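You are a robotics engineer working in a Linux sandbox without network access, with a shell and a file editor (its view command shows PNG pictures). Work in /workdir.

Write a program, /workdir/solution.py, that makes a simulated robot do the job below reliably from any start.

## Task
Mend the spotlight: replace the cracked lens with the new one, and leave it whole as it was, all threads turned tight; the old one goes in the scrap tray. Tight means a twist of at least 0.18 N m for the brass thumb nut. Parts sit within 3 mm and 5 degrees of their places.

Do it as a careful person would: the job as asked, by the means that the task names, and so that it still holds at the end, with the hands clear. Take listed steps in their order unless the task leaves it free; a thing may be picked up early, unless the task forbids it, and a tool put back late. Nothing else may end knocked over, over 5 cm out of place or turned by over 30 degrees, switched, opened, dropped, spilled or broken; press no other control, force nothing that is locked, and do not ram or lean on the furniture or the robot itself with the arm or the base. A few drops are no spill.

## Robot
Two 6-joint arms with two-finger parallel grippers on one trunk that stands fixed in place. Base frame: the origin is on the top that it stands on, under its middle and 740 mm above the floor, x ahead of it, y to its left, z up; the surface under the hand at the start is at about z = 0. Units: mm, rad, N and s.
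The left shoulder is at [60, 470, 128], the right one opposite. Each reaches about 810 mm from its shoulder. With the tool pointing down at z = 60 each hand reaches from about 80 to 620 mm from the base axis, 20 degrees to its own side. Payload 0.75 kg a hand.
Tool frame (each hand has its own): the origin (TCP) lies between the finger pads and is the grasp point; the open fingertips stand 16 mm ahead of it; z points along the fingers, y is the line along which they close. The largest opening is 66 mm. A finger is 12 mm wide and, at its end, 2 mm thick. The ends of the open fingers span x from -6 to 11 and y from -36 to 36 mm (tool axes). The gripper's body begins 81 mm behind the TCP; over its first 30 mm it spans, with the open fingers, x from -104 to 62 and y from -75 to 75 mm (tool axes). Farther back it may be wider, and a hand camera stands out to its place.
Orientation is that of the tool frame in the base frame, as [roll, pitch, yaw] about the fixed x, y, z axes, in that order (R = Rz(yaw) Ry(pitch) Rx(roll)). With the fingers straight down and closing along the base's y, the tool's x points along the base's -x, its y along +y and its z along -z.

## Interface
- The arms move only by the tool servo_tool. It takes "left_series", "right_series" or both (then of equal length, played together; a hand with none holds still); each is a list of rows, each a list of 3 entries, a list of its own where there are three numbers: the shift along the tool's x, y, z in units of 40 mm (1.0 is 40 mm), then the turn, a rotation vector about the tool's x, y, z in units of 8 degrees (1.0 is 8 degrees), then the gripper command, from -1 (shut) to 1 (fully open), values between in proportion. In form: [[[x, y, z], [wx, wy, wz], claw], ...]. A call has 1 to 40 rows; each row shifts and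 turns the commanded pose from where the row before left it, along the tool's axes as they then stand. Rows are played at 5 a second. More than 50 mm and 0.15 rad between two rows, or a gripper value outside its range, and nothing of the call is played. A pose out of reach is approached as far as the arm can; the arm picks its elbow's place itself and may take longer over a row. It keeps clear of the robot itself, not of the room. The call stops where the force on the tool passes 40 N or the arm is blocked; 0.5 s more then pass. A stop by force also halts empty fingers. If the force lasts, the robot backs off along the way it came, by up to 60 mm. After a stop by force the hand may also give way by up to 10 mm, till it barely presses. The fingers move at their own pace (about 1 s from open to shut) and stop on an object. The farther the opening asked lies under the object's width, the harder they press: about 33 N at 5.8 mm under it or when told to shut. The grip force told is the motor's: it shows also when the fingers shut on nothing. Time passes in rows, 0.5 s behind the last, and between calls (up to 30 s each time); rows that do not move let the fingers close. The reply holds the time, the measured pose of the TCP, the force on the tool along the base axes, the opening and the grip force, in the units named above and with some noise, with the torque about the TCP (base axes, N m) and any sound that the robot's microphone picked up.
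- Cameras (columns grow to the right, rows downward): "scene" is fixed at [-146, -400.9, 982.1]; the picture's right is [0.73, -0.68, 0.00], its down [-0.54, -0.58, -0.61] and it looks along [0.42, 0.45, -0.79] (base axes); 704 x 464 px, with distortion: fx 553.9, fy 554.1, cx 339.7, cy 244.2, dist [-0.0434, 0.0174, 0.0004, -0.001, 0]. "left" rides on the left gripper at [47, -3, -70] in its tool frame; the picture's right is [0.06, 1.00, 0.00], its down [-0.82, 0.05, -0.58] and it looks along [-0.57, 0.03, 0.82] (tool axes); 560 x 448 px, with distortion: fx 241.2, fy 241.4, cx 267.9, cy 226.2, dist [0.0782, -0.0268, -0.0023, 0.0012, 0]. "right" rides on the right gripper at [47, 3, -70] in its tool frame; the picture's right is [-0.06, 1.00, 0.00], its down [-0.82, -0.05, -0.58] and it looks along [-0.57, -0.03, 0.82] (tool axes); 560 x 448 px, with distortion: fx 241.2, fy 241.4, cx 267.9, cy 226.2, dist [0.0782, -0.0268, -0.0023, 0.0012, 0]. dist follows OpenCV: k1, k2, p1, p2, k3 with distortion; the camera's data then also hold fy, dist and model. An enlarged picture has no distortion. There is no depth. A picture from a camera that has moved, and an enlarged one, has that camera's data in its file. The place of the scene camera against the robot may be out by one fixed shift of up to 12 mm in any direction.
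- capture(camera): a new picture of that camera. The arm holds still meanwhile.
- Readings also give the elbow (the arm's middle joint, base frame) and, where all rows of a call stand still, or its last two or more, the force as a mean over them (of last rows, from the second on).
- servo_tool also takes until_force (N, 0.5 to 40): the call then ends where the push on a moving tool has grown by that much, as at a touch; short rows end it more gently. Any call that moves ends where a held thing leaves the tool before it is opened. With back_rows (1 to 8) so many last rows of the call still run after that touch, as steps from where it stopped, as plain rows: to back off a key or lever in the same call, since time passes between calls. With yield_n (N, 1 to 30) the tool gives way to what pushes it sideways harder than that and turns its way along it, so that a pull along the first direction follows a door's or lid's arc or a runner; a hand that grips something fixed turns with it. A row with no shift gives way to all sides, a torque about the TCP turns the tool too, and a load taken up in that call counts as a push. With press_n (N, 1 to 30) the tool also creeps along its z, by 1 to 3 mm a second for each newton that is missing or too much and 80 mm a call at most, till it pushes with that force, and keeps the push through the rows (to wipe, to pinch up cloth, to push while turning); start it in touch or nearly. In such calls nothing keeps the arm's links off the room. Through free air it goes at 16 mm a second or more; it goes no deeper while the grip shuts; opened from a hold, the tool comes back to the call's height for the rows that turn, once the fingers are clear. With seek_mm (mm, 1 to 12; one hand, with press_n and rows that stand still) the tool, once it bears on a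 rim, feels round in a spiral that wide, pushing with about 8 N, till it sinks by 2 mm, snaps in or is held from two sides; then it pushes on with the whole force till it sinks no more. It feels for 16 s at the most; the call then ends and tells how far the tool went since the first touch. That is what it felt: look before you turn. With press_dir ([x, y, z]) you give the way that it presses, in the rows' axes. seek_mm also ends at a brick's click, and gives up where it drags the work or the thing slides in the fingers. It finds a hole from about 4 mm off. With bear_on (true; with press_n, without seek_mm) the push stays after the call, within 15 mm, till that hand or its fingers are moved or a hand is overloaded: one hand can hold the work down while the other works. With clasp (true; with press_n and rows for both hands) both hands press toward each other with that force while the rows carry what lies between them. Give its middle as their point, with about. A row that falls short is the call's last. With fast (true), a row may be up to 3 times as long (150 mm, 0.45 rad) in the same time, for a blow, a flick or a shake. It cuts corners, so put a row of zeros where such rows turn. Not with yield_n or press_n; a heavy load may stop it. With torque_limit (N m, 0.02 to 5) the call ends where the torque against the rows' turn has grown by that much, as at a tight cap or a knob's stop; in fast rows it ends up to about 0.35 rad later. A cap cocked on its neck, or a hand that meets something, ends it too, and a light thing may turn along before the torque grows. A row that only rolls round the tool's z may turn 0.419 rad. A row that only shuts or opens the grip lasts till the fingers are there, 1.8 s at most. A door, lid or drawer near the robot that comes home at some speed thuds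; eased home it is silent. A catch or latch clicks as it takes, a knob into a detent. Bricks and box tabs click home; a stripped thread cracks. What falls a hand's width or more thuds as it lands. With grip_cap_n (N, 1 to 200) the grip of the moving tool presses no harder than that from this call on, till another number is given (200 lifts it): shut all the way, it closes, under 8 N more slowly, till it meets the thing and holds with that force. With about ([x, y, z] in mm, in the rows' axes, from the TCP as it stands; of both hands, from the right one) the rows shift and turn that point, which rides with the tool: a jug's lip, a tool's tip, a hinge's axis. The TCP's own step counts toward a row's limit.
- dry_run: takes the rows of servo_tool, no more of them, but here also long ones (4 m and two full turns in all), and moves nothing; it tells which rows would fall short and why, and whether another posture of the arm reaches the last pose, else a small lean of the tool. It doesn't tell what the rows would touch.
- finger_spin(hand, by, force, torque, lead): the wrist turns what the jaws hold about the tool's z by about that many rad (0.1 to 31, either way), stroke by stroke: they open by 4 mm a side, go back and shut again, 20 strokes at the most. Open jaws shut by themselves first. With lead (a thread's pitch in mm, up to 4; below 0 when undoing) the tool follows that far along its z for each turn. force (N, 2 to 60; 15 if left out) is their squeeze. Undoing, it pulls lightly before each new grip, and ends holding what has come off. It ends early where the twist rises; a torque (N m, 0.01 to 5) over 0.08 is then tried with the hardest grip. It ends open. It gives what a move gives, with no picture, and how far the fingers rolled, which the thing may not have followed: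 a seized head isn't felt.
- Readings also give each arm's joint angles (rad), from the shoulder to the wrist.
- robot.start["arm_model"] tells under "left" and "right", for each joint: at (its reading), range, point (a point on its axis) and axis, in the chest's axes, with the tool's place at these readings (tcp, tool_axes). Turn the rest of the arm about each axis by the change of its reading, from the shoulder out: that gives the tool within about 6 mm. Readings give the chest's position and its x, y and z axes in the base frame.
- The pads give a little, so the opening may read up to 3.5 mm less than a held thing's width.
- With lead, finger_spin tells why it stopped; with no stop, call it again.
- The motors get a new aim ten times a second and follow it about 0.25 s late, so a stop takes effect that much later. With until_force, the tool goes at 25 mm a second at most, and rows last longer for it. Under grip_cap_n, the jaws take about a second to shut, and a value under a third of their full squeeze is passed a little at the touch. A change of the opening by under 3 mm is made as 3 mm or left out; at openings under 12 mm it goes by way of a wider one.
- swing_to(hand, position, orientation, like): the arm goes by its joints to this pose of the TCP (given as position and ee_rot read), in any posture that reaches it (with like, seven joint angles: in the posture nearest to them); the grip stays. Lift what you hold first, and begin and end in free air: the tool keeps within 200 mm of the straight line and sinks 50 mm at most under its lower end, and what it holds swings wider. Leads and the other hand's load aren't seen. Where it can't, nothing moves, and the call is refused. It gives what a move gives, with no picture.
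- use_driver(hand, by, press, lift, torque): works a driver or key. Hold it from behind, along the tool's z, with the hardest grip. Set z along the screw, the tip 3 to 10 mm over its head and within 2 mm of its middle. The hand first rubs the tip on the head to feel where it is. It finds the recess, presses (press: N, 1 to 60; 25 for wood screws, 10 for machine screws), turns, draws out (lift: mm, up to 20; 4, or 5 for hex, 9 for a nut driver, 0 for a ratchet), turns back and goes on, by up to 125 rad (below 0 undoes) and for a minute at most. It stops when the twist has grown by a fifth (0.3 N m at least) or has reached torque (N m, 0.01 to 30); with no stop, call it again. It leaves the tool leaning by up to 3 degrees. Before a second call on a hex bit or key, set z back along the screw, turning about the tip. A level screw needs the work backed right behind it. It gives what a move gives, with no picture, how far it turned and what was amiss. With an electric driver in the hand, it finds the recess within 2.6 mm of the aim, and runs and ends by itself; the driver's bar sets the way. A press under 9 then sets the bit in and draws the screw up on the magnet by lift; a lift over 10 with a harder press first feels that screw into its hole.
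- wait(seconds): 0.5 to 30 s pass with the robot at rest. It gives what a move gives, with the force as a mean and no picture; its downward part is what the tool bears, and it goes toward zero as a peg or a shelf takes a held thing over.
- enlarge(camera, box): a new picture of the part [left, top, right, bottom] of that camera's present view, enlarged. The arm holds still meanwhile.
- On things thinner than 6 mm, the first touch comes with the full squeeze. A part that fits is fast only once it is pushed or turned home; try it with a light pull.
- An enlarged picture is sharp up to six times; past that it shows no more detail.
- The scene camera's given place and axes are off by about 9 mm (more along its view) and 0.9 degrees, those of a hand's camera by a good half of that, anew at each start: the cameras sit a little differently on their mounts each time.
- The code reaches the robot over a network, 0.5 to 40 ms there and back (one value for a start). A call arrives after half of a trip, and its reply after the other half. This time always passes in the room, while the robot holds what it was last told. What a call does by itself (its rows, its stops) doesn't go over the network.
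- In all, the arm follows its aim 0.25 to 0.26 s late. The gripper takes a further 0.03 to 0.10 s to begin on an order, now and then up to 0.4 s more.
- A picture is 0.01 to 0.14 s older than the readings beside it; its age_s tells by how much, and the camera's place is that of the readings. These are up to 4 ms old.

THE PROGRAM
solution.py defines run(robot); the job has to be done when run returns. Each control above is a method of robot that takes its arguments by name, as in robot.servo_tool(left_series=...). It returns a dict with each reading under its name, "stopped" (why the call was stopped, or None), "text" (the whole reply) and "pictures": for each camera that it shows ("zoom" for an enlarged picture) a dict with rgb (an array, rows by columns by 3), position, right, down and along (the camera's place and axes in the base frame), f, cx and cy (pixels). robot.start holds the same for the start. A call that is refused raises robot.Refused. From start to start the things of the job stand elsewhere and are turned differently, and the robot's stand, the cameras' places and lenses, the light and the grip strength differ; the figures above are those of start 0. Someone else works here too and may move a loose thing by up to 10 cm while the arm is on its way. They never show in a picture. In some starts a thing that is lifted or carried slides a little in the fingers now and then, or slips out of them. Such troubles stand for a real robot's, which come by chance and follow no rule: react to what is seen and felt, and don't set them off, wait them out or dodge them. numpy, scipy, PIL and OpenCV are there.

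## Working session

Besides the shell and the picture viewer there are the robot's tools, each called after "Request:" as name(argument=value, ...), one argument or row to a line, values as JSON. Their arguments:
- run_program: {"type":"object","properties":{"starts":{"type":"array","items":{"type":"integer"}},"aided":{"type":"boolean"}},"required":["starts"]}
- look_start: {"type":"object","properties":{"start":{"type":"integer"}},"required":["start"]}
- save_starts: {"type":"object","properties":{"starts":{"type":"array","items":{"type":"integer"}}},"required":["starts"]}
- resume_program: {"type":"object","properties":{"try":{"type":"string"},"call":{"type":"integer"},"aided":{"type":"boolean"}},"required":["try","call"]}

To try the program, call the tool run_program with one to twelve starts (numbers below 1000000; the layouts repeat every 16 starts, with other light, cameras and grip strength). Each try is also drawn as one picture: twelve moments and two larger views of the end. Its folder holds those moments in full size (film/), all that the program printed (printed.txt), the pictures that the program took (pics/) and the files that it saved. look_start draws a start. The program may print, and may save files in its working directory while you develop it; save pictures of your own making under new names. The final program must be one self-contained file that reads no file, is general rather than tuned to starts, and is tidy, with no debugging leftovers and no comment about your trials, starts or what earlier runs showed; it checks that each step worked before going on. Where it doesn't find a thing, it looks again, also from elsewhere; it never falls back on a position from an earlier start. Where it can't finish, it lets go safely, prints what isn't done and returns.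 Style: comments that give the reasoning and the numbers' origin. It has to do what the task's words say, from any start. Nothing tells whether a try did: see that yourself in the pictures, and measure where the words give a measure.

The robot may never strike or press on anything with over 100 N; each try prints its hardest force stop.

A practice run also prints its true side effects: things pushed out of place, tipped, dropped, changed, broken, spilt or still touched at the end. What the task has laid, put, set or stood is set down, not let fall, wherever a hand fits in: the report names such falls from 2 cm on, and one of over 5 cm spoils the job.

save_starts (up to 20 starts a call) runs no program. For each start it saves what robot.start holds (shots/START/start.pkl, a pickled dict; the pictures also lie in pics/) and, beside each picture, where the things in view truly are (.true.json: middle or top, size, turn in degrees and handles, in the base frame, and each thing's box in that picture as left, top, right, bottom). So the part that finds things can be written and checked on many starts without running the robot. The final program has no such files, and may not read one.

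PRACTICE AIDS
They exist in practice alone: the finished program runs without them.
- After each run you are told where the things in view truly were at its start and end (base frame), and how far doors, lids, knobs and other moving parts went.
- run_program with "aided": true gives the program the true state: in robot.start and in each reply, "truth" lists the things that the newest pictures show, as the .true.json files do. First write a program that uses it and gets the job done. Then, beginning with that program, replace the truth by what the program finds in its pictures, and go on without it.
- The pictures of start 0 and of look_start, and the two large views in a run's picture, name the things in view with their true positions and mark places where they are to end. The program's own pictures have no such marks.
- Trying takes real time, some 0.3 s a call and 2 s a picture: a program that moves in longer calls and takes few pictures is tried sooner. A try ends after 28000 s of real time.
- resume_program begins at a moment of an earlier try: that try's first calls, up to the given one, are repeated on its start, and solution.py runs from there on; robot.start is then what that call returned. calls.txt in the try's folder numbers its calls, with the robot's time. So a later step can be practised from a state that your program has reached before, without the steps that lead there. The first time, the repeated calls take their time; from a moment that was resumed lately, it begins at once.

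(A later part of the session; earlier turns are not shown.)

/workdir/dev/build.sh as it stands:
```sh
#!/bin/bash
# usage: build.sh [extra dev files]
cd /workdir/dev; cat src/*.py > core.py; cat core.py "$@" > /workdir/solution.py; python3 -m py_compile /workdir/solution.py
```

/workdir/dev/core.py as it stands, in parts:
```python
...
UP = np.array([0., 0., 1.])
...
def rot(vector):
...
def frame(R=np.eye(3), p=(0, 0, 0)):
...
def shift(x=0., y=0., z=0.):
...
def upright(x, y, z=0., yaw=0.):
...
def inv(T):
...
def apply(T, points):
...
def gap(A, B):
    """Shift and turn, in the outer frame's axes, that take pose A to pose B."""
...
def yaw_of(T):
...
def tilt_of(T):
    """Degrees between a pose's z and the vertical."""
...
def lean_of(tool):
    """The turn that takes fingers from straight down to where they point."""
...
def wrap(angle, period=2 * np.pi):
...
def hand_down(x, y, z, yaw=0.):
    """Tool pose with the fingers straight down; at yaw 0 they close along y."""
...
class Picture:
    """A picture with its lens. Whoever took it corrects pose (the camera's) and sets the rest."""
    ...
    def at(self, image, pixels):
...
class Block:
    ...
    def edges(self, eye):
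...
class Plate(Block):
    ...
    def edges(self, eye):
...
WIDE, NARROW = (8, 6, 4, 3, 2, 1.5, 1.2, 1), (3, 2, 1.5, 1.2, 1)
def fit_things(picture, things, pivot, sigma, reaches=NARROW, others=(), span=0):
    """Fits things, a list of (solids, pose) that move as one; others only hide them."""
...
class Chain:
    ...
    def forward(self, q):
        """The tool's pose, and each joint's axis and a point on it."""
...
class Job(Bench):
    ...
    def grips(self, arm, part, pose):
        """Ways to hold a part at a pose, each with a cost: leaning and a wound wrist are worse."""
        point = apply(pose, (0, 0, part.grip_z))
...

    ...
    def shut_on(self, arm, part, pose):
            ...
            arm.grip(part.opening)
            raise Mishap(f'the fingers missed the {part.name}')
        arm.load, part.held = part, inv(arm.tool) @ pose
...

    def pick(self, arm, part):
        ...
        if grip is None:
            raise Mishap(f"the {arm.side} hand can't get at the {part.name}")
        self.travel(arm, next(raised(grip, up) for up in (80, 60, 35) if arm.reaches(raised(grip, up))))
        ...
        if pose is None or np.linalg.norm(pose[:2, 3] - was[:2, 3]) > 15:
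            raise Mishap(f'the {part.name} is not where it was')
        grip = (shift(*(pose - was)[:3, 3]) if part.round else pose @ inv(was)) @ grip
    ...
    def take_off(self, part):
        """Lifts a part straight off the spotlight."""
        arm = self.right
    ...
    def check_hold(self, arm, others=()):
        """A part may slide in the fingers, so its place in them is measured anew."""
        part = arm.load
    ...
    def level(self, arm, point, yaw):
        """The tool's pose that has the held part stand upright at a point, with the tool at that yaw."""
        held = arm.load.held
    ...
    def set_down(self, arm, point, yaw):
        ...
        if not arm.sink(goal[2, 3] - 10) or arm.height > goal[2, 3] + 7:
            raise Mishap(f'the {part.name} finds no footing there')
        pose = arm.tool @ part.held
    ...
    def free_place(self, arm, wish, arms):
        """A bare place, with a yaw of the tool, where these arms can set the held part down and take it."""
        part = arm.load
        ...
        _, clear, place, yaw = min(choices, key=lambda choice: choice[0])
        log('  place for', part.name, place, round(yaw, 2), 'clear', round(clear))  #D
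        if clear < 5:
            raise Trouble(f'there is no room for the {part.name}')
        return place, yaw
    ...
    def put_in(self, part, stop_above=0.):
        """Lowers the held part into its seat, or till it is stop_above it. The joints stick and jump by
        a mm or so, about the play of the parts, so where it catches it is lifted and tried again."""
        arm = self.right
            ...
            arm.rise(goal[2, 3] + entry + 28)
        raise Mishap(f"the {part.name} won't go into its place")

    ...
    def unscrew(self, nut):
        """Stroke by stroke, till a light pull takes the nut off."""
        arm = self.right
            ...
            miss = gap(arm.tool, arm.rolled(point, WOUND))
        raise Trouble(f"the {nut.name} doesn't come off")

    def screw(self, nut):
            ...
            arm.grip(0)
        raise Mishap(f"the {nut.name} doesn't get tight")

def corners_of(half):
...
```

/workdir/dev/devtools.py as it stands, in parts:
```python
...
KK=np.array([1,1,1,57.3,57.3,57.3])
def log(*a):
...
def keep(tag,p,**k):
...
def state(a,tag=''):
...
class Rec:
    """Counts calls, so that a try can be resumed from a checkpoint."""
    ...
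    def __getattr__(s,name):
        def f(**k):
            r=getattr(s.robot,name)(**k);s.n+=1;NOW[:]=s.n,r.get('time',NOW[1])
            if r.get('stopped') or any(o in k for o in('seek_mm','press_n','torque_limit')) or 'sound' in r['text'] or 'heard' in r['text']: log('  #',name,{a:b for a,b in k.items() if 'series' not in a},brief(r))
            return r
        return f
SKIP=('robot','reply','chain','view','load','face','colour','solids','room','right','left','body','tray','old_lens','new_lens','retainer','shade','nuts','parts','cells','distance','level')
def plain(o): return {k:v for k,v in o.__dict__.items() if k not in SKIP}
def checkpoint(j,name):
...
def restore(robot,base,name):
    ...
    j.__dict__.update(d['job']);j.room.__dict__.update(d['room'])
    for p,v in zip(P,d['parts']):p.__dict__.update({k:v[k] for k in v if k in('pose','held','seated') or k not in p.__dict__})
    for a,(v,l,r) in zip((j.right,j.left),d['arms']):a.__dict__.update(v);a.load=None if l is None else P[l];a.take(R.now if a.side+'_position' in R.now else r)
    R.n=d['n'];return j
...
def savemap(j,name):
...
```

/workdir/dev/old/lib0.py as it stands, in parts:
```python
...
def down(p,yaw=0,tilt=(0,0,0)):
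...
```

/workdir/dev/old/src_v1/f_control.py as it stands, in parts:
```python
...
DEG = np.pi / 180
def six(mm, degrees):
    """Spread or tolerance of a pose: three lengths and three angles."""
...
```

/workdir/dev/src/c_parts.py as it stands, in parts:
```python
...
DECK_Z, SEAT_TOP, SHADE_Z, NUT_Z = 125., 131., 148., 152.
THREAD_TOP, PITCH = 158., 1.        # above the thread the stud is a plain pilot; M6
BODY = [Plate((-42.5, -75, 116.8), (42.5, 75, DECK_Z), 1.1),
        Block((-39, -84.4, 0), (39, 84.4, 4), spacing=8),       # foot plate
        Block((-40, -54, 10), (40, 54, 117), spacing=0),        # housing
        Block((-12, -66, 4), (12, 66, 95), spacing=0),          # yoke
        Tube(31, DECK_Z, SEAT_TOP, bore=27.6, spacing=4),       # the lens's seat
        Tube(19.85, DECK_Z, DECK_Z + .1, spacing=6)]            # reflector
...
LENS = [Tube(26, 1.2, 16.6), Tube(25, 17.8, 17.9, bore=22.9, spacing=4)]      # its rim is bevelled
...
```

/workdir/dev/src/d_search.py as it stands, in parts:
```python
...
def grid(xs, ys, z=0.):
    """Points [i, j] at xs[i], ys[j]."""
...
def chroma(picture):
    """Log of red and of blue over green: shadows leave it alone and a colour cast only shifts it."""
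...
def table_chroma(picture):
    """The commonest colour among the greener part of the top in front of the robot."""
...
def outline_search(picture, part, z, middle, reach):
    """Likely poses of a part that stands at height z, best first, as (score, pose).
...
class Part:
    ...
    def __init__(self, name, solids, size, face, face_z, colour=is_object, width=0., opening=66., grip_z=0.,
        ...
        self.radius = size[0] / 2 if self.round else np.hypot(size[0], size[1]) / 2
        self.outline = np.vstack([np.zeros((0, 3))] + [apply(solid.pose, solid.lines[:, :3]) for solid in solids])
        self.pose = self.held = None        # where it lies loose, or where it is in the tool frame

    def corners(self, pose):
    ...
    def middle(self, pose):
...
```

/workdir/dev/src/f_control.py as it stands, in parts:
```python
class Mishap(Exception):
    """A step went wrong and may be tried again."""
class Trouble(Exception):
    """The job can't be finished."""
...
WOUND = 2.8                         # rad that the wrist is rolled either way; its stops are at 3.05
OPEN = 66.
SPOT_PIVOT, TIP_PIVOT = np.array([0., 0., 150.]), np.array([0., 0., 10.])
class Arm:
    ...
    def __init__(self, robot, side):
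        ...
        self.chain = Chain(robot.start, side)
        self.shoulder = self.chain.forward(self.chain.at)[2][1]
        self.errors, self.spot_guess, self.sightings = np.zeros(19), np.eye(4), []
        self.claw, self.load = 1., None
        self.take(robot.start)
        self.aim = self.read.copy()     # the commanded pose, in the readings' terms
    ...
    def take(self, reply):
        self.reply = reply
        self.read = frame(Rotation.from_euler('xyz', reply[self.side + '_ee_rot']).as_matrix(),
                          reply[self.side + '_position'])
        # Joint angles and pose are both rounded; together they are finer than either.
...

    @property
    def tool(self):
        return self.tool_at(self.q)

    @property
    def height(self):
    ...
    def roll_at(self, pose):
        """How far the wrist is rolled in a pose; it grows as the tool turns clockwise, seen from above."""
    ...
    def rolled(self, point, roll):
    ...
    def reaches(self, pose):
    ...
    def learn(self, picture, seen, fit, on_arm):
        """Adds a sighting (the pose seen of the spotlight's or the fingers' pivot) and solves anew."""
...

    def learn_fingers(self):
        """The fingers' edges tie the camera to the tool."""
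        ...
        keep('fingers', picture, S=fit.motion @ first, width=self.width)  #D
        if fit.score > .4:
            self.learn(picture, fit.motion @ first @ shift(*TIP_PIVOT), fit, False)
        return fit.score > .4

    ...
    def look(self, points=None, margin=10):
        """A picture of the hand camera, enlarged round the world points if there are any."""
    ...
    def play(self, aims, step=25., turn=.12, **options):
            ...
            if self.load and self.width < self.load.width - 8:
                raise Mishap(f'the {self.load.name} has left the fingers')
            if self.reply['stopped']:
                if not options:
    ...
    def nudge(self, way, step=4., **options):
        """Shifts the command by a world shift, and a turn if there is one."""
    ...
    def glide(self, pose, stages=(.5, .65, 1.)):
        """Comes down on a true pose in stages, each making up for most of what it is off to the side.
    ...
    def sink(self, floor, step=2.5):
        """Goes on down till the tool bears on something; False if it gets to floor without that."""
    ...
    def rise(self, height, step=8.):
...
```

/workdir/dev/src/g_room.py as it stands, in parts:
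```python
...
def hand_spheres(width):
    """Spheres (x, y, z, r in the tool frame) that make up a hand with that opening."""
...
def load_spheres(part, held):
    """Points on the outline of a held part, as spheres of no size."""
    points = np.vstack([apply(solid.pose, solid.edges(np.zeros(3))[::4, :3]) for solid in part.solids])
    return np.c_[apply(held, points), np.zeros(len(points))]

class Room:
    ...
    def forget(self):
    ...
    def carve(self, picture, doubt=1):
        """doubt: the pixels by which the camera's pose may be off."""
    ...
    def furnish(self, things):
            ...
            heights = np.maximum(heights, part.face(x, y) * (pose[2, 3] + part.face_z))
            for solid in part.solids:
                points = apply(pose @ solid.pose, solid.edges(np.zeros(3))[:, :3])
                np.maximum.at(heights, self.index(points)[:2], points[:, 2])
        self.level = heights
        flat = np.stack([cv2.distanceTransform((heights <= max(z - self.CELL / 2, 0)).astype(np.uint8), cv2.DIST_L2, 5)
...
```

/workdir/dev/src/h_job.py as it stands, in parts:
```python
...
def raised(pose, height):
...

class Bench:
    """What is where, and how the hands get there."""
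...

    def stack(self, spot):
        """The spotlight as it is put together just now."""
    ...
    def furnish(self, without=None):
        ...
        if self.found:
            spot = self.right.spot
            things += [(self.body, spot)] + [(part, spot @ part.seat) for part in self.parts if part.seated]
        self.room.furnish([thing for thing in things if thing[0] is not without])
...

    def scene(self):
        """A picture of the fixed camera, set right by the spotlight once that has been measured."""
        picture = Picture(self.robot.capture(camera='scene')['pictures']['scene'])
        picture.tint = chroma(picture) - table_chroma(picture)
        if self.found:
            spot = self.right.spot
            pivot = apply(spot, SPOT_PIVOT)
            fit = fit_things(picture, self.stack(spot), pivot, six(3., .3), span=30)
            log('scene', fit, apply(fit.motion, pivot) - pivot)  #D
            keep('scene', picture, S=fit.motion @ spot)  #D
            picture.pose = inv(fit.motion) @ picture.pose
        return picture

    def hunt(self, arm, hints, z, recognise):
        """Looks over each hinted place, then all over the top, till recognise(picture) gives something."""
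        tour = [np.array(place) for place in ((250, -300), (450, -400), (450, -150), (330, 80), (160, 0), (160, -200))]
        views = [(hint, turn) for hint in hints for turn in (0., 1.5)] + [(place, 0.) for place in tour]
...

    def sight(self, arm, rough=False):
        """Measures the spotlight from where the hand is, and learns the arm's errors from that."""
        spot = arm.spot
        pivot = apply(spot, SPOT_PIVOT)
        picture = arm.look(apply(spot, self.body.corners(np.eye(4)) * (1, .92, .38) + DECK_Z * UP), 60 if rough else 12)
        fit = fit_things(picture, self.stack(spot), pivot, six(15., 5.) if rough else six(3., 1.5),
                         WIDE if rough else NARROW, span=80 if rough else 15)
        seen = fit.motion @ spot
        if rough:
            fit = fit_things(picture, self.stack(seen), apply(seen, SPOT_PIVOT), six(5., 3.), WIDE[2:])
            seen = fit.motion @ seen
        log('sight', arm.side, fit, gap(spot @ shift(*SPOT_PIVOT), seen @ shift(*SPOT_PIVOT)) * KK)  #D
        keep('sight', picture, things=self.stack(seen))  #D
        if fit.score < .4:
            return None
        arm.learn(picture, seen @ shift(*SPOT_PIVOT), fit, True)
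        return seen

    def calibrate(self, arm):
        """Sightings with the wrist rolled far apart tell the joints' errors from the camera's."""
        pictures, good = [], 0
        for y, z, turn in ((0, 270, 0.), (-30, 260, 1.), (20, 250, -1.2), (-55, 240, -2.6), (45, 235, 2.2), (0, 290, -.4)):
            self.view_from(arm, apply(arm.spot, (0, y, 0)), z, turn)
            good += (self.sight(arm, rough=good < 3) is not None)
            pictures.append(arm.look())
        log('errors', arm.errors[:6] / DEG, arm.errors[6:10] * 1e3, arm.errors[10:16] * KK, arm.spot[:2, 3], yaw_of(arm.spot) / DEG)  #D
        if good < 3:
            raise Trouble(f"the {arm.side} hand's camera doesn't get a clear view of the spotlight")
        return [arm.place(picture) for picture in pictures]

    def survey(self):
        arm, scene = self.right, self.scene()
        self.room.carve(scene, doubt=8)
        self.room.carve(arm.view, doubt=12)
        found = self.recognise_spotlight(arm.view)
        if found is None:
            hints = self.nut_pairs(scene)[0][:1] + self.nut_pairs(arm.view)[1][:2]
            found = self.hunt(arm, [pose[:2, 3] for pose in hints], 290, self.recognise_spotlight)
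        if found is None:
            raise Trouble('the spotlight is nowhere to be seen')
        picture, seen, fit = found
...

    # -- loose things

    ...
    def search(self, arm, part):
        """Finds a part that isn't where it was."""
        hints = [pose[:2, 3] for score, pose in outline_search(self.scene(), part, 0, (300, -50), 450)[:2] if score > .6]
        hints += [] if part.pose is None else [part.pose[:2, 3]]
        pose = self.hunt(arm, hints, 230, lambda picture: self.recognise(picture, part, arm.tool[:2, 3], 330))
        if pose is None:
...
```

```bash
cd /workdir/dev; cp -r src old/src_v1; python3 - <<'E'
def sub(f,a,b,n=1):
    s=open(f).read();assert s.count(a)>=1,(f,a);open(f,'w').write(s.replace(a,b) if n==0 else s.replace(a,b,n))
f='src/f_control.py'
sub(f,"""        self.shoulder = self.chain.forward(self.chain.at)[2][1]
        self.errors, self.spot_guess, self.sightings = np.zeros(19), np.eye(4), []
""","""        self.shoulder = self.chain.forward(self.chain.at)[2][1]
        self.errors, self.spot_guess, self.sightings = np.zeros(19), np.eye(4), []
        self.origin = np.eye(4)
""")
sub(f,"""        self.read = frame(Rotation.from_euler('xyz', reply[self.side + '_ee_rot']).as_matrix(),
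                          reply[self.side + '_position'])""","""        self.read = self.origin @ frame(Rotation.from_euler('xyz', reply[self.side + '_ee_rot']).as_matrix(),
                                        reply[self.side + '_position'])""")
sub(f,"""    def learn_fingers(self):""","""    def adopt(self, spot):
        \"\"\"Shifts this arm's world so that the spotlight stands where the other arm has it.\"\"\"
        motion = spot @ inv(self.spot)
        self.origin, self.chain.chest, self.aim = (motion @ T for T in (self.origin, self.chain.chest, self.aim))
        self.shoulder, self.spot_guess, self.errors[16:] = apply(motion, self.shoulder), spot, 0
        self.take(self.reply)

    def learn_fingers(self):""")
sub(f,"        if fit.score > .4:\n            self.learn(","        if fit.score > .7:\n            self.learn(")
sub(f,"        return fit.score > .4","        return fit.score > .7")
sub(f,"""                raise Mishap(f'the {self.load.name} has left the fingers')
""","""                part, self.load = self.load, None
                part.last = self.tool[:2, 3]
                raise Mishap(f'the {part.name} has left the fingers')
""")
sub('src/d_search.py',"        self.pose = self.held = None ","        self.last = None        # where it went missing\n        self.pose = self.held = None ")
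f='src/g_room.py'
sub(f,"""    points = np.vstack([apply(solid.pose, solid.edges(np.zeros(3))[::4, :3]) for solid in part.solids])
    return np.c_[apply(held, points), np.zeros(len(points))]""","""    return np.pad(apply(held, part.outline[::4]), ((0, 0), (0, 1)))""")
sub(f,"""            for solid in part.solids:
                points = apply(pose @ solid.pose, solid.edges(np.zeros(3))[:, :3])
                np.maximum.at(heights, self.index(points)[:2], points[:, 2])
""","""            points = apply(pose, part.outline)
            np.maximum.at(heights, self.index(points)[:2], points[:, 2])
""")
sub('src/d_search.py',"apply(solid.pose, solid.lines[:, :3]) for solid in solids])","apply(solid.pose, solid.edges(np.zeros(3))[:, :3])\n                                                       for solid in solids])")
f='src/h_job.py'
s=open(f).read()
a=s.index("    def sight(self");b=s.index("    # -- loose things")
s=s[:a]+'''    def sight(self, arm, rough=False):
        """Measures the spotlight from where the hand is, and learns the arm's errors from that."""
        seen = arm.spot
        if rough:       # an arm that doesn't know its errors yet may have it 10 degrees (45 px) off
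            seen = fit_things(arm.look(), self.stack(seen), apply(seen, SPOT_PIVOT), six(15., 5.), WIDE[1:],
                              span=45).motion @ seen
        picture = arm.look(apply(seen, corners_of(42, 78) + [[DECK_Z * UP], [200 * UP]]).reshape(-1, 3), 12)
        fit = fit_things(picture, self.stack(seen), apply(seen, SPOT_PIVOT), six(5., 3.) if rough else six(3., 1.5),
                         WIDE[2:] if rough else NARROW, span=15)
        seen = fit.motion @ seen
        log('sight', arm.side, fit, gap(arm.spot @ shift(*SPOT_PIVOT), seen @ shift(*SPOT_PIVOT)) * KK)  #D
        keep('sight', picture, things=self.stack(seen))  #D
        if fit.score > .45:
            arm.learn(picture, seen @ shift(*SPOT_PIVOT), fit, True)
        return fit.score > .45

    def calibrate(self, arm):
        """Sightings with the wrist rolled far apart tell the joints' errors from the camera's.
        Gives the pictures that it took on the way."""
        own_side = np.sign(arm.shoulder[1])
        for x, y in ((-90, 200), (-160, 90), (60, 250), (-100, 380)):       # the fingers show best over bare table
            self.view_from(arm, apply(self.spot, (x, y * own_side, 0)), 270)
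            if arm.learn_fingers():
                break
        else:
            raise Trouble(f"the {arm.side} hand's camera doesn't show the fingers")
        pictures, good = [arm.view, arm.look()], 0
        for y, z, turn in ((0, 270, 0.), (-30, 260, 1.), (20, 250, -1.2), (-55, 240, -2.6), (45, 235, 2.2), (0, 290, -.4)):
            self.view_from(arm, apply(arm.spot, (0, y, 0)), z, turn)
            good += self.sight(arm, rough=good < 3)
            pictures.append(arm.look())
        log('errors', arm.errors[:6] / DEG, arm.errors[6:10] * 1e3, arm.errors[10:16] * KK, arm.spot[:2, 3], yaw_of(arm.spot) / DEG)  #D
        if good < 3:
            raise Trouble(f"the {arm.side} hand's camera doesn't get a clear view of the spotlight")
        arm.adopt(self.spot)
        return [arm.place(picture) for picture in pictures]

    def survey(self):
        """Finds the spotlight, the tray and the new lens, and maps what else stands about."""
        arm, scene = self.right, self.scene()
        self.room.carve(scene, doubt=8)
        self.room.carve(arm.view, doubt=12)
        found = self.recognise_spotlight(arm.view)
        if found is None:
            hints = self.nut_pairs(scene)[0][:1] + self.nut_pairs(arm.view)[1][:2]
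            found = self.hunt(arm, [pose[:2, 3] for pose in hints], 290, self.recognise_spotlight)
        if found is None:
            raise Trouble('the spotlight is nowhere to be seen')
        picture, seen, fit = found
        arm.spot_guess = upright(*apply(seen, SPOT_PIVOT)[:2], 0, yaw_of(seen))
        arm.learn(picture, seen @ shift(*SPOT_PIVOT), fit, True)
        self.found = True
        pictures = self.calibrate(arm)
        pictures += [self.align(scene), self.scene()]
        self.room.forget()
        for picture in pictures:
            self.room.carve(picture)
        for part in (self.tray, self.new_lens):
            finds = [found for picture in pictures for found in outline_search(picture, part, 0, (300, -50), 450)[:1]]
            score, part.pose = max(finds, key=lambda found: found[0], default=(0, None))
            log('survey', part.name, round(score, 2), None if part.pose is None else part.pose[:2, 3])  #D
            if score < .8:
                self.search(arm, part)
            self.room.lift_out(part)

'''+s[b:]
a=s.index("    def scene(self");b=s.index("    def hunt(")
s=s[:a]+'''    def scene(self):
        picture = Picture(self.robot.capture(camera='scene')['pictures']['scene'])
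        picture.tint = chroma(picture) - table_chroma(picture)
        return self.align(picture) if self.found else picture

    def align(self, picture):
        """Sets the fixed camera's pose right by the spotlight."""
        pivot = apply(self.spot, SPOT_PIVOT)
        fit = fit_things(picture, self.stack(self.spot), pivot, six(3., .3), span=30)
        log('scene', fit, apply(fit.motion, pivot) - pivot)  #D
        keep('scene', picture, things=self.stack(fit.motion @ self.spot))  #D
        if fit.score > .35:
            picture.pose = inv(fit.motion) @ picture.pose
        return picture

'''+s[b:]
s=s.replace('''    def stack(self, spot):''','''    @property
    def spot(self):
        return self.right.spot

    def stack(self, spot):''')
s=s.replace('''            spot = self.right.spot
            things += [(self.body, spot)] + [(part, spot @ part.seat) for part in self.parts if part.seated]''','''            things += [(self.body, self.spot)] + [(part, self.spot @ part.seat) for part in self.parts if part.seated]''')
s=s.replace('''class Bench:''','''def corners_of(half_x, half_y):
    return np.array(list(itertools.product((-half_x, half_x), (-half_y, half_y), (0,))))


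class Bench:''')
s=s.replace('''        hints = [pose[:2, 3] for score, pose in outline_search(self.scene(), part, 0, (300, -50), 450)[:2] if score > .6]
        hints += [] if part.pose is None else [part.pose[:2, 3]]
''','''        last = part.last if part.pose is None else part.pose[:2, 3]
        hints = [] if last is None else [last]
        hints += [pose[:2, 3] for score, pose in outline_search(self.scene(), part, 0, (300, -50), 450)[:2] if score > .6]
''')
open(f,'w').write(s)
E
cat > src/i_work.py <<'E'


# ---------------------------------------------------------------- the work

STROKE = 2 * WOUND
LEAD = PITCH / (2 * np.pi)      # mm that a nut moves for each rad
RUN = THREAD_TOP - NUT_Z        # mm of thread that a nut has to run
TWIST = .28     # N m beyond the wrist's friction: well over the 0.18 asked, below the 0.5 at which the pads slip


class Job(Bench):

    # -- taking things

    def grips(self, arm, part, pose):
        """Ways to hold a part at a pose, each with a cost: leaning and a wound wrist are worse."""
        point = apply(pose, (0, 0, part.grip_z))
        yaws = np.arange(24) * 15 * DEG if part.round else yaw_of(pose) + part.grip_yaw + np.array([0, np.pi])
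        grips = []
        for yaw, lean in itertools.product(yaws, (0, -12, 12) if part.solids is LENS else (0,)):
            # It leans about the fingertips, and only so that the pads stay upright.
            tool = hand_down(*point, yaw) @ shift(z=14) @ frame(rot((0, lean * DEG, 0))) @ shift(z=-14)
            if arm.reaches(tool) and arm.reaches(raised(tool, 35)):
                cost = 25 * (lean != 0) + abs(arm.roll_at(tool)) + (0 if part.round or yaw == yaws[0] else 30)
                grips.append((cost, tool))
        return grips

    def best_grip(self, arm, part, room=0.):
        """The tool's pose for taking a loose part; None if the hand can't get there with that room to spare."""
        grips = self.grips(arm, part, part.pose)
        if not grips:
            return None
        self.furnish(without=part)
        clear = np.min([self.room.clearance(arm, [raised(tool, up) for _, tool in grips], hand_spheres(part.opening))
                        for up in (0, 30)], axis=0)
        best = np.argmin([cost for cost, _ in grips] + 3 * np.maximum(0, 22 - clear))
        log('  grip', arm.side, part.name, 'clear', round(clear[best]), 'roll', round(arm.roll_at(grips[best][1]), 2), 'lean', lean_of(grips[best][1]) / DEG)  #D
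        return grips[best][1] if clear[best] > room else None

    def measure(self, arm, part, pose, sigma, others=(), variants=()):
        """A close look at a part that should be at a pose, or else near one of its variants:
        where it is, or None."""
        picture = arm.look(part.corners(pose), 15)
        away = part.middle(pose) - picture.pose[:3, 3]

        def fit_from(start, span=0):
            fit = fit_things(picture, [(part.solids, start)], part.middle(start), sigma, WIDE[1:], others, span)
            return fit.score, fit.motion @ start

        # Rings that lie close together can be taken for each other, so the fit sets out from three distances.
        steps = (0, 3.5, -3.5) if part.round else (0,)
        fits = [fit_from(shift(*(away * mm / np.linalg.norm(away))) @ pose) for mm in steps]
        if max(score for score, _ in fits) < .62:
            fits += [fit_from(start, 50) for start in (pose, *variants)]
        score, seen = max(fits, key=lambda fit: fit[0])
        log('  measure', part.name, round(score, 2), len(fits), gap(pose @ shift(z=part.face_z), seen @ shift(z=part.face_z)) * KK)  #D
        keep('measure ' + part.name, picture, things=[(part.solids, seen)], others=others)  #D
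        return seen if score > .45 else None

    def shut_on(self, arm, part):
        arm.grip(0)
        if not part.width - 4.5 < arm.width < part.width + 3.5:        # the pads give by up to 3.5 mm
            raise Mishap(f'the fingers missed the {part.name}')

    def grasp(self, arm, part, pose, grip, sigma, others=()):
        """From above the grip that suits the pose: a last look, then down and shut."""
        arm.glide(raised(grip, 24), (.8, 1.))
        seen = self.measure(arm, part, pose, sigma, others)
        if seen is None:
            raise Mishap(f'the {part.name} is not where it was')
        miss = arm.glide(seen @ inv(pose) @ grip)
        log('  at grip', miss * KK)  #D
        self.shut_on(arm, part)
        log('  shut', part.name, arm.width, arm.tool[:3, 3])  #D
        arm.load, part.held = part, inv(arm.tool) @ seen
        part.held[1, 3] = 0         # the fingers have centred it
        part.pose, part.seated = None, False

    def pick(self, arm, part):
        """Takes a loose part. Someone may move it, so it is looked at twice on the way down."""
        arm.grip(min(OPEN, part.width + 20))
        grip = self.best_grip(arm, part)
        if grip is None:
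            raise Mishap(f"the {arm.side} hand can't get at the {part.name}")
        self.travel(arm, next(raised(grip, up) for up in (80, 60, 35) if arm.reaches(raised(grip, up))))
        was = part.pose
        self.confirm(arm, part)
        if np.linalg.norm(part.pose[:2, 3] - was[:2, 3]) > 15 or np.linalg.norm(gap(arm.tool, grip)[:2]) > 15:
            raise Mishap(f'the {part.name} is not where it was')
        grip = (shift(*(part.pose - was)[:3, 3]) if part.round else part.pose @ inv(was)) @ grip
        self.grasp(arm, part, part.pose, grip, six(3., (.7, .7, 2.)))
        arm.rise(arm.height + 35)

    def confirm(self, arm, part):
        """Looks whether a loose thing below the hand is still there, and finds it if it isn't."""
        pose = self.recognise(arm.look(), part, part.pose[:2, 3], 130)
        if pose is None:
            self.search(arm, part)
        else:
            part.pose = pose

    def take_off(self, part):
        """Lifts a part straight off the spotlight."""
        arm = self.right
        arm.grip(OPEN)
        hold = part.seat @ hand_down(0, 0, part.grip_z, part.grip_yaw or 0.)
        self.travel(arm, raised(self.spot @ hold, 45))
        self.sight(arm)
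        self.grasp(arm, part, self.spot @ part.seat, self.spot @ hold, six(1.5, (.3, .3, .7)), self.stack(self.spot))
        arm.rise(arm.height + part.depth + 25, 4.)

    def bring_near(self, part):
        """What the right hand can't get at, the left one sets down between them."""
        left, right = self.left, self.right
        if not left.load:
            if part.pose is None:
                self.search(right, part)
            if self.best_grip(right, part, 8) is not None:
                return
            if not self.grips(left, part, part.pose):
                if self.best_grip(right, part) is None:
                    raise Trouble(f'neither hand can get at the {part.name}')
                return
            self.travel(right, right.home)
            if not left.sightings:
                left.spot_guess = self.spot
                for picture in self.calibrate(left):
                    self.room.carve(picture)
            self.pick(left, part)
        self.set_down(left, *self.free_place(left, apply(self.spot, (-130, 90, 0)), [left, right]))
        self.travel(left, left.home)

    def take(self, part):
        """Gets a part into the right hand, from wherever it is."""
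        if self.right.load is part:
            return
        if not part.seated:
            self.bring_near(part)
            self.pick(self.right, part)
        elif part in self.nuts:
            self.unscrew(part)
        else:
            self.take_off(part)

    def check_hold(self, arm):
        """A part may slide in the fingers, so its place in them is measured anew."""
        part, pads = arm.load, arm.tool @ shift(z=10)
        pose = arm.tool @ part.held
        slides = [pads @ frame(rot((0, turn * DEG, 0)), (0, 0, mm)) @ inv(pads) @ pose
                  for turn in (-14, -7, 0, 7, 14) for mm in (0, 5)]
        seen = self.measure(arm, part, pose, six(2., 2.), variants=slides)
        if seen is not None:
            part.held = inv(arm.tool) @ seen
        log('  held', part.held[:3, 3], 'tilt', round(180 - tilt_of(part.held), 1), 'w', arm.width)  #D

    # -- putting them down

    def let_go(self, arm, opening):
        arm.nudge(3 * UP)       # only takes the push off
        arm.load = None
        arm.grip(opening)

    def level(self, arm, point, yaw):
        """The tool's pose that has the held part stand upright at a point, with the tool at that yaw."""
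        held = arm.load.held
        return upright(*point, yaw_of(hand_down(0, 0, 0, yaw) @ held)) @ inv(held)

    def set_down(self, arm, point, yaw):
        part = arm.load
        self.travel(arm, raised(self.level(arm, point, yaw), 40))
        self.check_hold(arm)
        goal = self.level(arm, point, yaw)
        arm.glide(raised(goal, 5), (.7, 1.))
        if not arm.sink(goal[2, 3] - 12) or arm.height > goal[2, 3] + 7:
            raise Mishap(f'the {part.name} finds no footing there')
        pose = arm.tool @ part.held
        log('  down', part.name, pose[:3, 3], round(tilt_of(pose), 1))  #D
        self.let_go(arm, min(OPEN, part.width + 20))
        part.pose = upright(*pose[:2, 3], point[2], yaw_of(pose))
        arm.rise(arm.height + 45)

    def free_place(self, arm, wish, arms):
        """A bare place, with a yaw of the tool, where these arms can set the held part down and take it."""
        part = arm.load
        self.furnish()
        spheres = np.vstack([hand_spheres(min(OPEN, part.width + 20)), load_spheres(part, part.held)])
        places = grid(np.arange(100, 560, 15), np.arange(-560, 160, 15)).reshape(-1, 3)
        for other in arms:
            far = np.linalg.norm(places[:, :2] - other.shoulder[:2], axis=1)
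            places = places[(far > 240) & (far < 540)]
        places = places[self.room.distance[self.room.index(places)] > part.size[0] / 2 + 10]
        choices = []
        for yaw in np.arange(-6, 7) * 15 * DEG + arm.bearing(wish) if len(places) else ():
            tool = self.level(arm, (0, 0, 0), yaw)
            clear = self.room.clearance(arm, [shift(*place) @ tool for place in places], spheres)
            costs = (np.linalg.norm(places[:, :2] - wish[:2], axis=1) + 12 * np.maximum(0, 32 - clear)
                     + 15 * abs(yaw - arm.bearing(wish)))
            choices.append((costs.min(), clear[costs.argmin()], places[costs.argmin()], yaw))
        _, clear, place, yaw = min(choices, key=lambda choice: choice[0], default=(0, 0, None, 0))
        log('  place for', part.name, place, round(yaw, 2), 'clear', round(clear))  #D
        if clear < 5:
            raise Trouble(f'there is no room for the {part.name}')
        return place, yaw

    def park(self, part):
        arm = self.right
        self.take(part)
        self.set_down(arm, *self.free_place(arm, apply(self.spot, (-90, -190, 0)), [arm]))

    def scrap(self, part):
        arm, tray = self.right, self.tray
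        self.take(part)
        self.view_from(arm, tray.pose[:2, 3], 170)
        self.confirm(arm, tray)
        # The fingers open along the tray's length; its floor is 4 mm thick.
        bearing = arm.bearing(tray.pose[:2, 3])
        self.set_down(arm, apply(tray.pose, (0, 0, 4)), bearing + wrap(yaw_of(tray.pose) - bearing, np.pi))

    # -- putting them in

    def seating(self, part, seat):
        """The tool's pose that has the held part at a seat, turned either way round."""
        if part.round:
            return self.level(self.right, seat[:3, 3], 0.)
        return min((seat @ upright(0, 0, 0, turn) @ inv(part.held) for turn in (0, np.pi)),
                   key=lambda tool: abs(wrap(yaw_of(tool @ part.held) - yaw_of(seat))))

    def find_seat(self, part):
        """A close look at the spotlight's body, past the held part."""
        arm, spot = self.right, self.spot
        seat, half = spot @ part.seat, max(45, part.size[1] / 2)
        picture = arm.look(apply(spot, (0, part.seat[1, 3], DECK_Z + 15)) + corners_of(half, half), 5)
        others = self.stack(spot)[1:] + [(part.solids, arm.tool @ part.held)]
        fit = fit_things(picture, [(BODY, spot)], seat[:3, 3], six(1.5, .3), WIDE[2:], others)
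        log('  seat', fit, gap(seat, fit.motion @ seat) * KK)  #D
        keep('seat ' + part.name, picture, things=[(BODY, fit.motion @ spot)], others=others)  #D
        return fit.motion @ seat if fit.score > .3 else seat

    def put_in(self, part, stop_above=0.):
        """Lowers the held part into its seat, or till it is stop_above it. The joints stick and jump by
        a mm or so, about the play of the parts, so where it catches it is lifted and tried again."""
        arm, entry = self.right, part.depth + stop_above
        self.travel(arm, raised(self.seating(part, self.spot @ part.seat), entry + 24))
        for attempt in range(8):
            self.check_hold(arm)
            goal = self.seating(part, self.find_seat(part))
            miss = arm.glide(raised(goal, entry + 3), (.4, .5, .65, 1.))
            log('  poke', part.name, attempt, miss * KK)  #D
            arm.sink(goal[2, 3] + stop_above - 4)
            log('  ended', part.name, gap(arm.tool, goal) * KK, arm.force)  #D
            if arm.height < goal[2, 3] + stop_above + 2.5:
                return
            arm.rise(goal[2, 3] + entry + 28)
        raise Mishap(f"the {part.name} won't go into its place")

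    def check_seat(self, part):
        """From above, with the hand clear: the task allows 3 mm and 5 degrees."""
        pose = self.spot @ part.seat
        seen = self.measure(self.right, part, pose, six(3., 2.), self.stack(self.spot))
        if seen is not None:
            miss = gap(pose, seen)
            if np.linalg.norm(miss[:3]) < 2.8 and np.linalg.norm(miss[3:]) < 4 * DEG:
                return
        raise Mishap(f"the {part.name} doesn't sit in its place")

    def fit(self, part):
        arm = self.right
        self.take(part)
        self.put_in(part)
        self.let_go(arm, OPEN)
        part.seated = True
        arm.rise(arm.height + 30)
        self.check_seat(part)

    # -- the nuts

    def unscrew(self, nut):
        """Stroke by stroke, till a light pull takes the nut off."""
        arm = self.right
        arm.grip(nut.opening)
        self.travel(arm, raised(arm.rolled(apply(self.spot @ nut.seat, (0, 0, nut.grip_z)), WOUND), 45))
        self.sight(arm)
        point = apply(self.spot @ nut.seat, (0, 0, nut.grip_z))
        miss = arm.glide(arm.rolled(point, WOUND), (.4, .5, .65, 1.))
        for stroke in range(1, 14):
            log('  stroke', stroke, miss * KK)  #D
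            self.shut_on(arm, nut)
            arm.roll(-STROKE, LEAD * STROKE * UP)
            point[2] += LEAD * STROKE
            if stroke * LEAD * STROKE > RUN:
                before, nut.held = arm.height, inv(arm.tool) @ upright(*point - nut.grip_z * UP)
                arm.nudge(9 * UP)       # some 20 N if the thread still holds
                state(arm, '  pulled')  #D
                if arm.height > before + 2:
                    arm.load, nut.seated = nut, False
                    arm.rise(arm.height + 30, 5.)
                    return
                arm.nudge(-9 * UP)
            arm.grip(nut.opening)
            arm.roll(STROKE, .5 * miss[:3])
            miss = gap(arm.tool, arm.rolled(point, WOUND))
        raise Trouble(f"the {nut.name} doesn't come off")

    def wind_on(self, angle, brisk, frictions):
        """Turns the gripped nut on by up to that angle; True if it has got tight."""
        arm = self.right
        # A stop takes effect 0.25 s late, and the twist grows by 1.2 N m a rad once the nut bears.
        if arm.roll(angle, -LEAD * angle * UP, .25 if brisk else .08, torque_limit=.12):
            frictions.append(arm.moment[2])
            return False
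        twists = [0.]
        while len(twists) < 9 and arm.roll_at(arm.tool) < WOUND + .15:
            arm.roll(.06)
            twists.append(arm.moment[2] - np.median(frictions or [.15]))
            log('    twist', np.round(twists, 2), arm.width)  #D
            if twists[-1] > TWIST and twists[-2] > TWIST / 2:       # one reading alone may be a jolt
                return True
        return False

    def fasten(self, nut):
        """Puts a nut on its stud, runs it down and tightens it."""
        arm = self.right
        self.take(nut)
        self.put_in(nut, RUN)
        point, sunk, frictions, miss = (arm.tool @ nut.held @ shift(z=nut.grip_z))[:3, 3], 0., [], np.zeros(6)
        arm.nudge(3 * UP)       # leaves a light push for the thread to take
        arm.load, nut.seated = None, True
        while True:
            roll = arm.roll_at(arm.tool)
            tight = self.wind_on(WOUND - roll, sunk + LEAD * STROKE < RUN - .3, frictions)
            sunk += LEAD * (arm.roll_at(arm.tool) - roll)
            state(arm, f'  sunk {sunk:.2f}')  #D
            arm.grip(nut.opening)
            if tight:
                break
            if sunk > RUN + 3 * PITCH:
                raise Mishap(f"the {nut.name} doesn't get tight")
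            arm.roll(-WOUND - arm.roll_at(arm.tool), .5 * miss[:3])
            miss = gap(arm.tool, arm.rolled(point - sunk * UP, -WOUND))
            log('  miss', miss * KK)  #D
            self.shut_on(arm, nut)
        arm.rise(arm.height + 30)
        if sunk < RUN - 1.5:
            raise Mishap(f'the {nut.name} binds before it is down')
        self.check_seat(nut)

    # -- the whole job

    def back_off(self, arm):
        """After a mishap the hand goes straight up, with what it holds."""
        if not arm.load:
            arm.grip(min(OPEN, arm.width + 12))
        if arm.height < 250:
            arm.rise(arm.height + 45)

    def persist(self, step, part):
        mishaps = []
        while len(mishaps) < 7:
            try:
                for arm in (self.left, self.right) if mishaps else ():
                    self.back_off(arm)
                return step(part)
            except Mishap as mishap:
                mishaps.append(mishap)
                print(f'Trying again: {mishap}.')
                log('MISHAP', mishap)  #D
        raise Trouble(str(mishaps[-1]))

    def steps(self):
        """What is to be done, in its order: (words, step, part)."""
        cover = [self.shade, self.retainer]
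        return ([('bring the {} within reach', self.bring_near, self.new_lens)]
                + [('take the {} off', self.park, part) for part in self.nuts + cover]
                + [('put the {} in the scrap tray', self.scrap, self.old_lens)]
                + [('put the {} in its place', self.fit, part) for part in [self.new_lens] + cover[::-1]]
                + [('put the {} on and tighten it', self.fasten, nut) for nut in self.nuts])

    def withdraw(self, arm):
        """Sets down what the hand holds and takes it clear of everything."""
        try:
            if arm.load:
                self.back_off(arm)
                self.set_down(arm, *self.free_place(arm, arm.tool[:3, 3], [arm]))
            self.back_off(arm)
            self.travel(arm, arm.home)
        except (Mishap, Trouble) as trouble:
            print(f'The {arm.side} hand stays where it is: {trouble}.')


def run(robot):
    robot = Rec(robot)  #D
    job = Job(robot)
    work(job, job.steps())


def work(job, steps, fresh=True):
    try:
        if fresh:
            job.survey()
            savemap(job, 'map'); checkpoint(job, 's11')  #D
        while steps:
            log('STEP', steps[0][0].format(steps[0][2].name))  #D
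            job.persist(*steps[0][1:])
            steps.pop(0)
            checkpoint(job, f's{len(steps)}')  #D
        print('The spotlight is mended.')
    except (Mishap, Trouble) as trouble:
        log('TROUBLE', trouble)  #D
        print(f'Stopped: {trouble}. Not done: ' + '; '.join(words.format(part.name) for words, _, part in steps) + '.')
    for arm in (job.left, job.right):
        job.withdraw(arm)
    log('END')  #D
E
sed -i "s/SKIP=('robot',/SKIP=('outline','robot',/" devtools.py
python3 - <<'E'
s=open('/workdir/dev/devtools.py').read()
s=s.replace("a.__dict__.update(v);a.load","a.__dict__.update(v);a.chain.chest=a.origin@a.chain.chest;a.load")
s=s.replace("if k in('pose','held','seated')","if k in('pose','held','seated','last')")
s=s.replace("or any(o in k for o in('seek_mm','press_n','torque_limit')) ","")
open('/workdir/dev/devtools.py','w').write(s)
E
./build.sh devtools.py; cat > /workdir/dev/lg <<'E'
#!/bin/bash
# usage: lg RUNDIR [width]
grep -v -e ' pic ' -e travel -e sink -e stroke -e '  miss' -e CHECKP /workdir/runs/$1/log.txt | sed -e 's/lean \[[^]]*\]//' | cut -c1-${2:-150}
E
chmod +x lg
```

```text
(no output)
```

Request:
run_program(
  starts=[0,5,10],
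)

```text
start 0: the program ran to its end; ended at 1020 s after 694 calls; force stops 1, the hardest at 43 N; side effects: none; picture: runs/024_start0/film.png
truly, at the start (base frame, mm): new lens middle [325.0, 163.0, 9.0], turned 29.0 degrees; lens retainer middle [240.0, -80.0, 137.0], turned -90.0 degrees; light shade middle [240.0, -80.0, 174.0], turned -90.0 degrees; brass thumb nut middle [240.0, -20.0, 160.0], turned -90.0 degrees; brass thumb nut middle [240.0, -140.0, 160.0], turned -90.0 degrees; cracked lens middle [240.0, -80.0, 134.0], turned -90.0 degrees; scrap tray top [318.0, -257.0, 4.0], turned -119.0 degrees; scrap tray middle [318.0, -257.0, 15.0], turned -119.0 degrees; stopwatch middle [110.0, 340.0, 9.0], turned -78.0 degrees; leaflet middle [523.0, 193.0, 133.0], turned -87.0 degrees
truly, at the end (base frame, mm): new lens middle [239.0, -80.0, 134.0], turned -78.0 degrees; lens retainer middle [240.0, -81.0, 137.0], turned -90.0 degrees; light shade middle [240.0, -80.0, 174.0], turned -90.0 degrees; brass thumb nut middle [240.0, -20.0, 161.0], turned 121.0 degrees; brass thumb nut middle [240.0, -140.0, 161.0], turned 32.0 degrees; cracked lens middle [318.0, -257.0, 13.0], turned -120.0 degrees; scrap tray top [318.0, -257.0, 4.0], turned -119.0 degrees; scrap tray middle [318.0, -257.0, 15.0], turned -119.0 degrees; stopwatch middle [110.0, 340.0, 9.0], turned -78.0 degrees; leaflet middle [523.0, 193.0, 133.0], turned -87.0 degrees
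Trying again: the new lens is not where it was.
Trying again: the new lens is not where it was.
Trying again: a move was stopped: stopped in row 12 (right hand): the force on the tool passed its limit at 43 N (the readings are from after the stop); the commanded pose is now the measured one.
Trying again: the new lens won't go into its place.
The spotlight is mended.

start 5: the program ran to its end; ended at 994 s after 582 calls; force stops 0; side effects: none; picture: runs/024_start5/film.png
truly, at the start (base frame, mm): new lens middle [246.0, -220.0, 9.0], turned -28.0 degrees; lens retainer middle [290.0, -80.0, 137.0], turned -90.0 degrees; light shade middle [290.0, -80.0, 174.0], turned -90.0 degrees; brass thumb nut middle [290.0, -20.0, 160.0], turned -90.0 degrees; brass thumb nut middle [290.0, -140.0, 160.0], turned -90.0 degrees; cracked lens middle [290.0, -80.0, 134.0], turned -90.0 degrees; scrap tray top [490.0, -336.0, 4.0], turned -87.0 degrees; leaflet middle [449.0, 315.0, 133.0], turned -89.0 degrees; stopwatch middle [160.0, 340.0, 9.0], turned -78.0 degrees; scrap tray middle [490.0, -336.0, 15.0], turned -87.0 degrees
truly, at the end (base frame, mm): new lens middle [290.0, -80.0, 134.0], turned -147.0 degrees; lens retainer middle [289.0, -80.0, 137.0], turned -90.0 degrees; light shade middle [290.0, -80.0, 174.0], turned -90.0 degrees; brass thumb nut middle [290.0, -20.0, 161.0], turned 162.0 degrees; brass thumb nut middle [290.0, -140.0, 161.0], turned -56.0 degrees; cracked lens middle [487.0, -334.0, 13.0], turned -83.0 degrees; scrap tray top [490.0, -336.0, 4.0], turned -87.0 degrees; leaflet middle [449.0, 315.0, 133.0], turned -89.0 degrees; stopwatch middle [160.0, 340.0, 9.0], turned -78.0 degrees; scrap tray middle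 [490.0, -336.0, 15.0], turned -87.0 degrees
Trying again: the right nut has left the fingers.
Trying again: the right nut doesn't sit in its place.
The spotlight is mended.

start 10: the program ran to its end; ended at 910 s after 579 calls; force stops 0; side effects: none; picture: runs/024_start10/film.png
truly, at the start (base frame, mm): new lens middle [432.0, 71.0, 9.0], turned -49.0 degrees; lens retainer middle [290.0, -80.0, 137.0], turned -90.0 degrees; light shade middle [290.0, -80.0, 174.0], turned -90.0 degrees; brass thumb nut middle [290.0, -20.0, 160.0], turned -90.0 degrees; brass thumb nut middle [290.0, -140.0, 160.0], turned -90.0 degrees; cracked lens middle [290.0, -80.0, 134.0], turned -90.0 degrees; scrap tray top [461.0, -279.0, 4.0], turned -67.0 degrees; scrap tray middle [461.0, -279.0, 15.0], turned -67.0 degrees; stopwatch middle [160.0, 340.0, 9.0], turned -78.0 degrees
truly, at the end (base frame, mm): new lens middle [291.0, -80.0, 134.0], turned -26.0 degrees; lens retainer middle [289.0, -79.0, 137.0], turned -90.0 degrees; light shade middle [290.0, -80.0, 174.0], turned -90.0 degrees; brass thumb nut middle [290.0, -20.0, 161.0], turned 147.0 degrees; brass thumb nut middle [290.0, -140.0, 161.0], turned 120.0 degrees; cracked lens middle [462.0, -280.0, 13.0], turned -61.0 degrees; scrap tray top [461.0, -279.0, 4.0], turned -67.0 degrees; scrap tray middle [461.0, -279.0, 15.0], turned -67.0 degrees; stopwatch middle [160.0, 340.0, 9.0], turned -78.0 degrees
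Trying again: the left nut has left the fingers.
The spotlight is mended.
```

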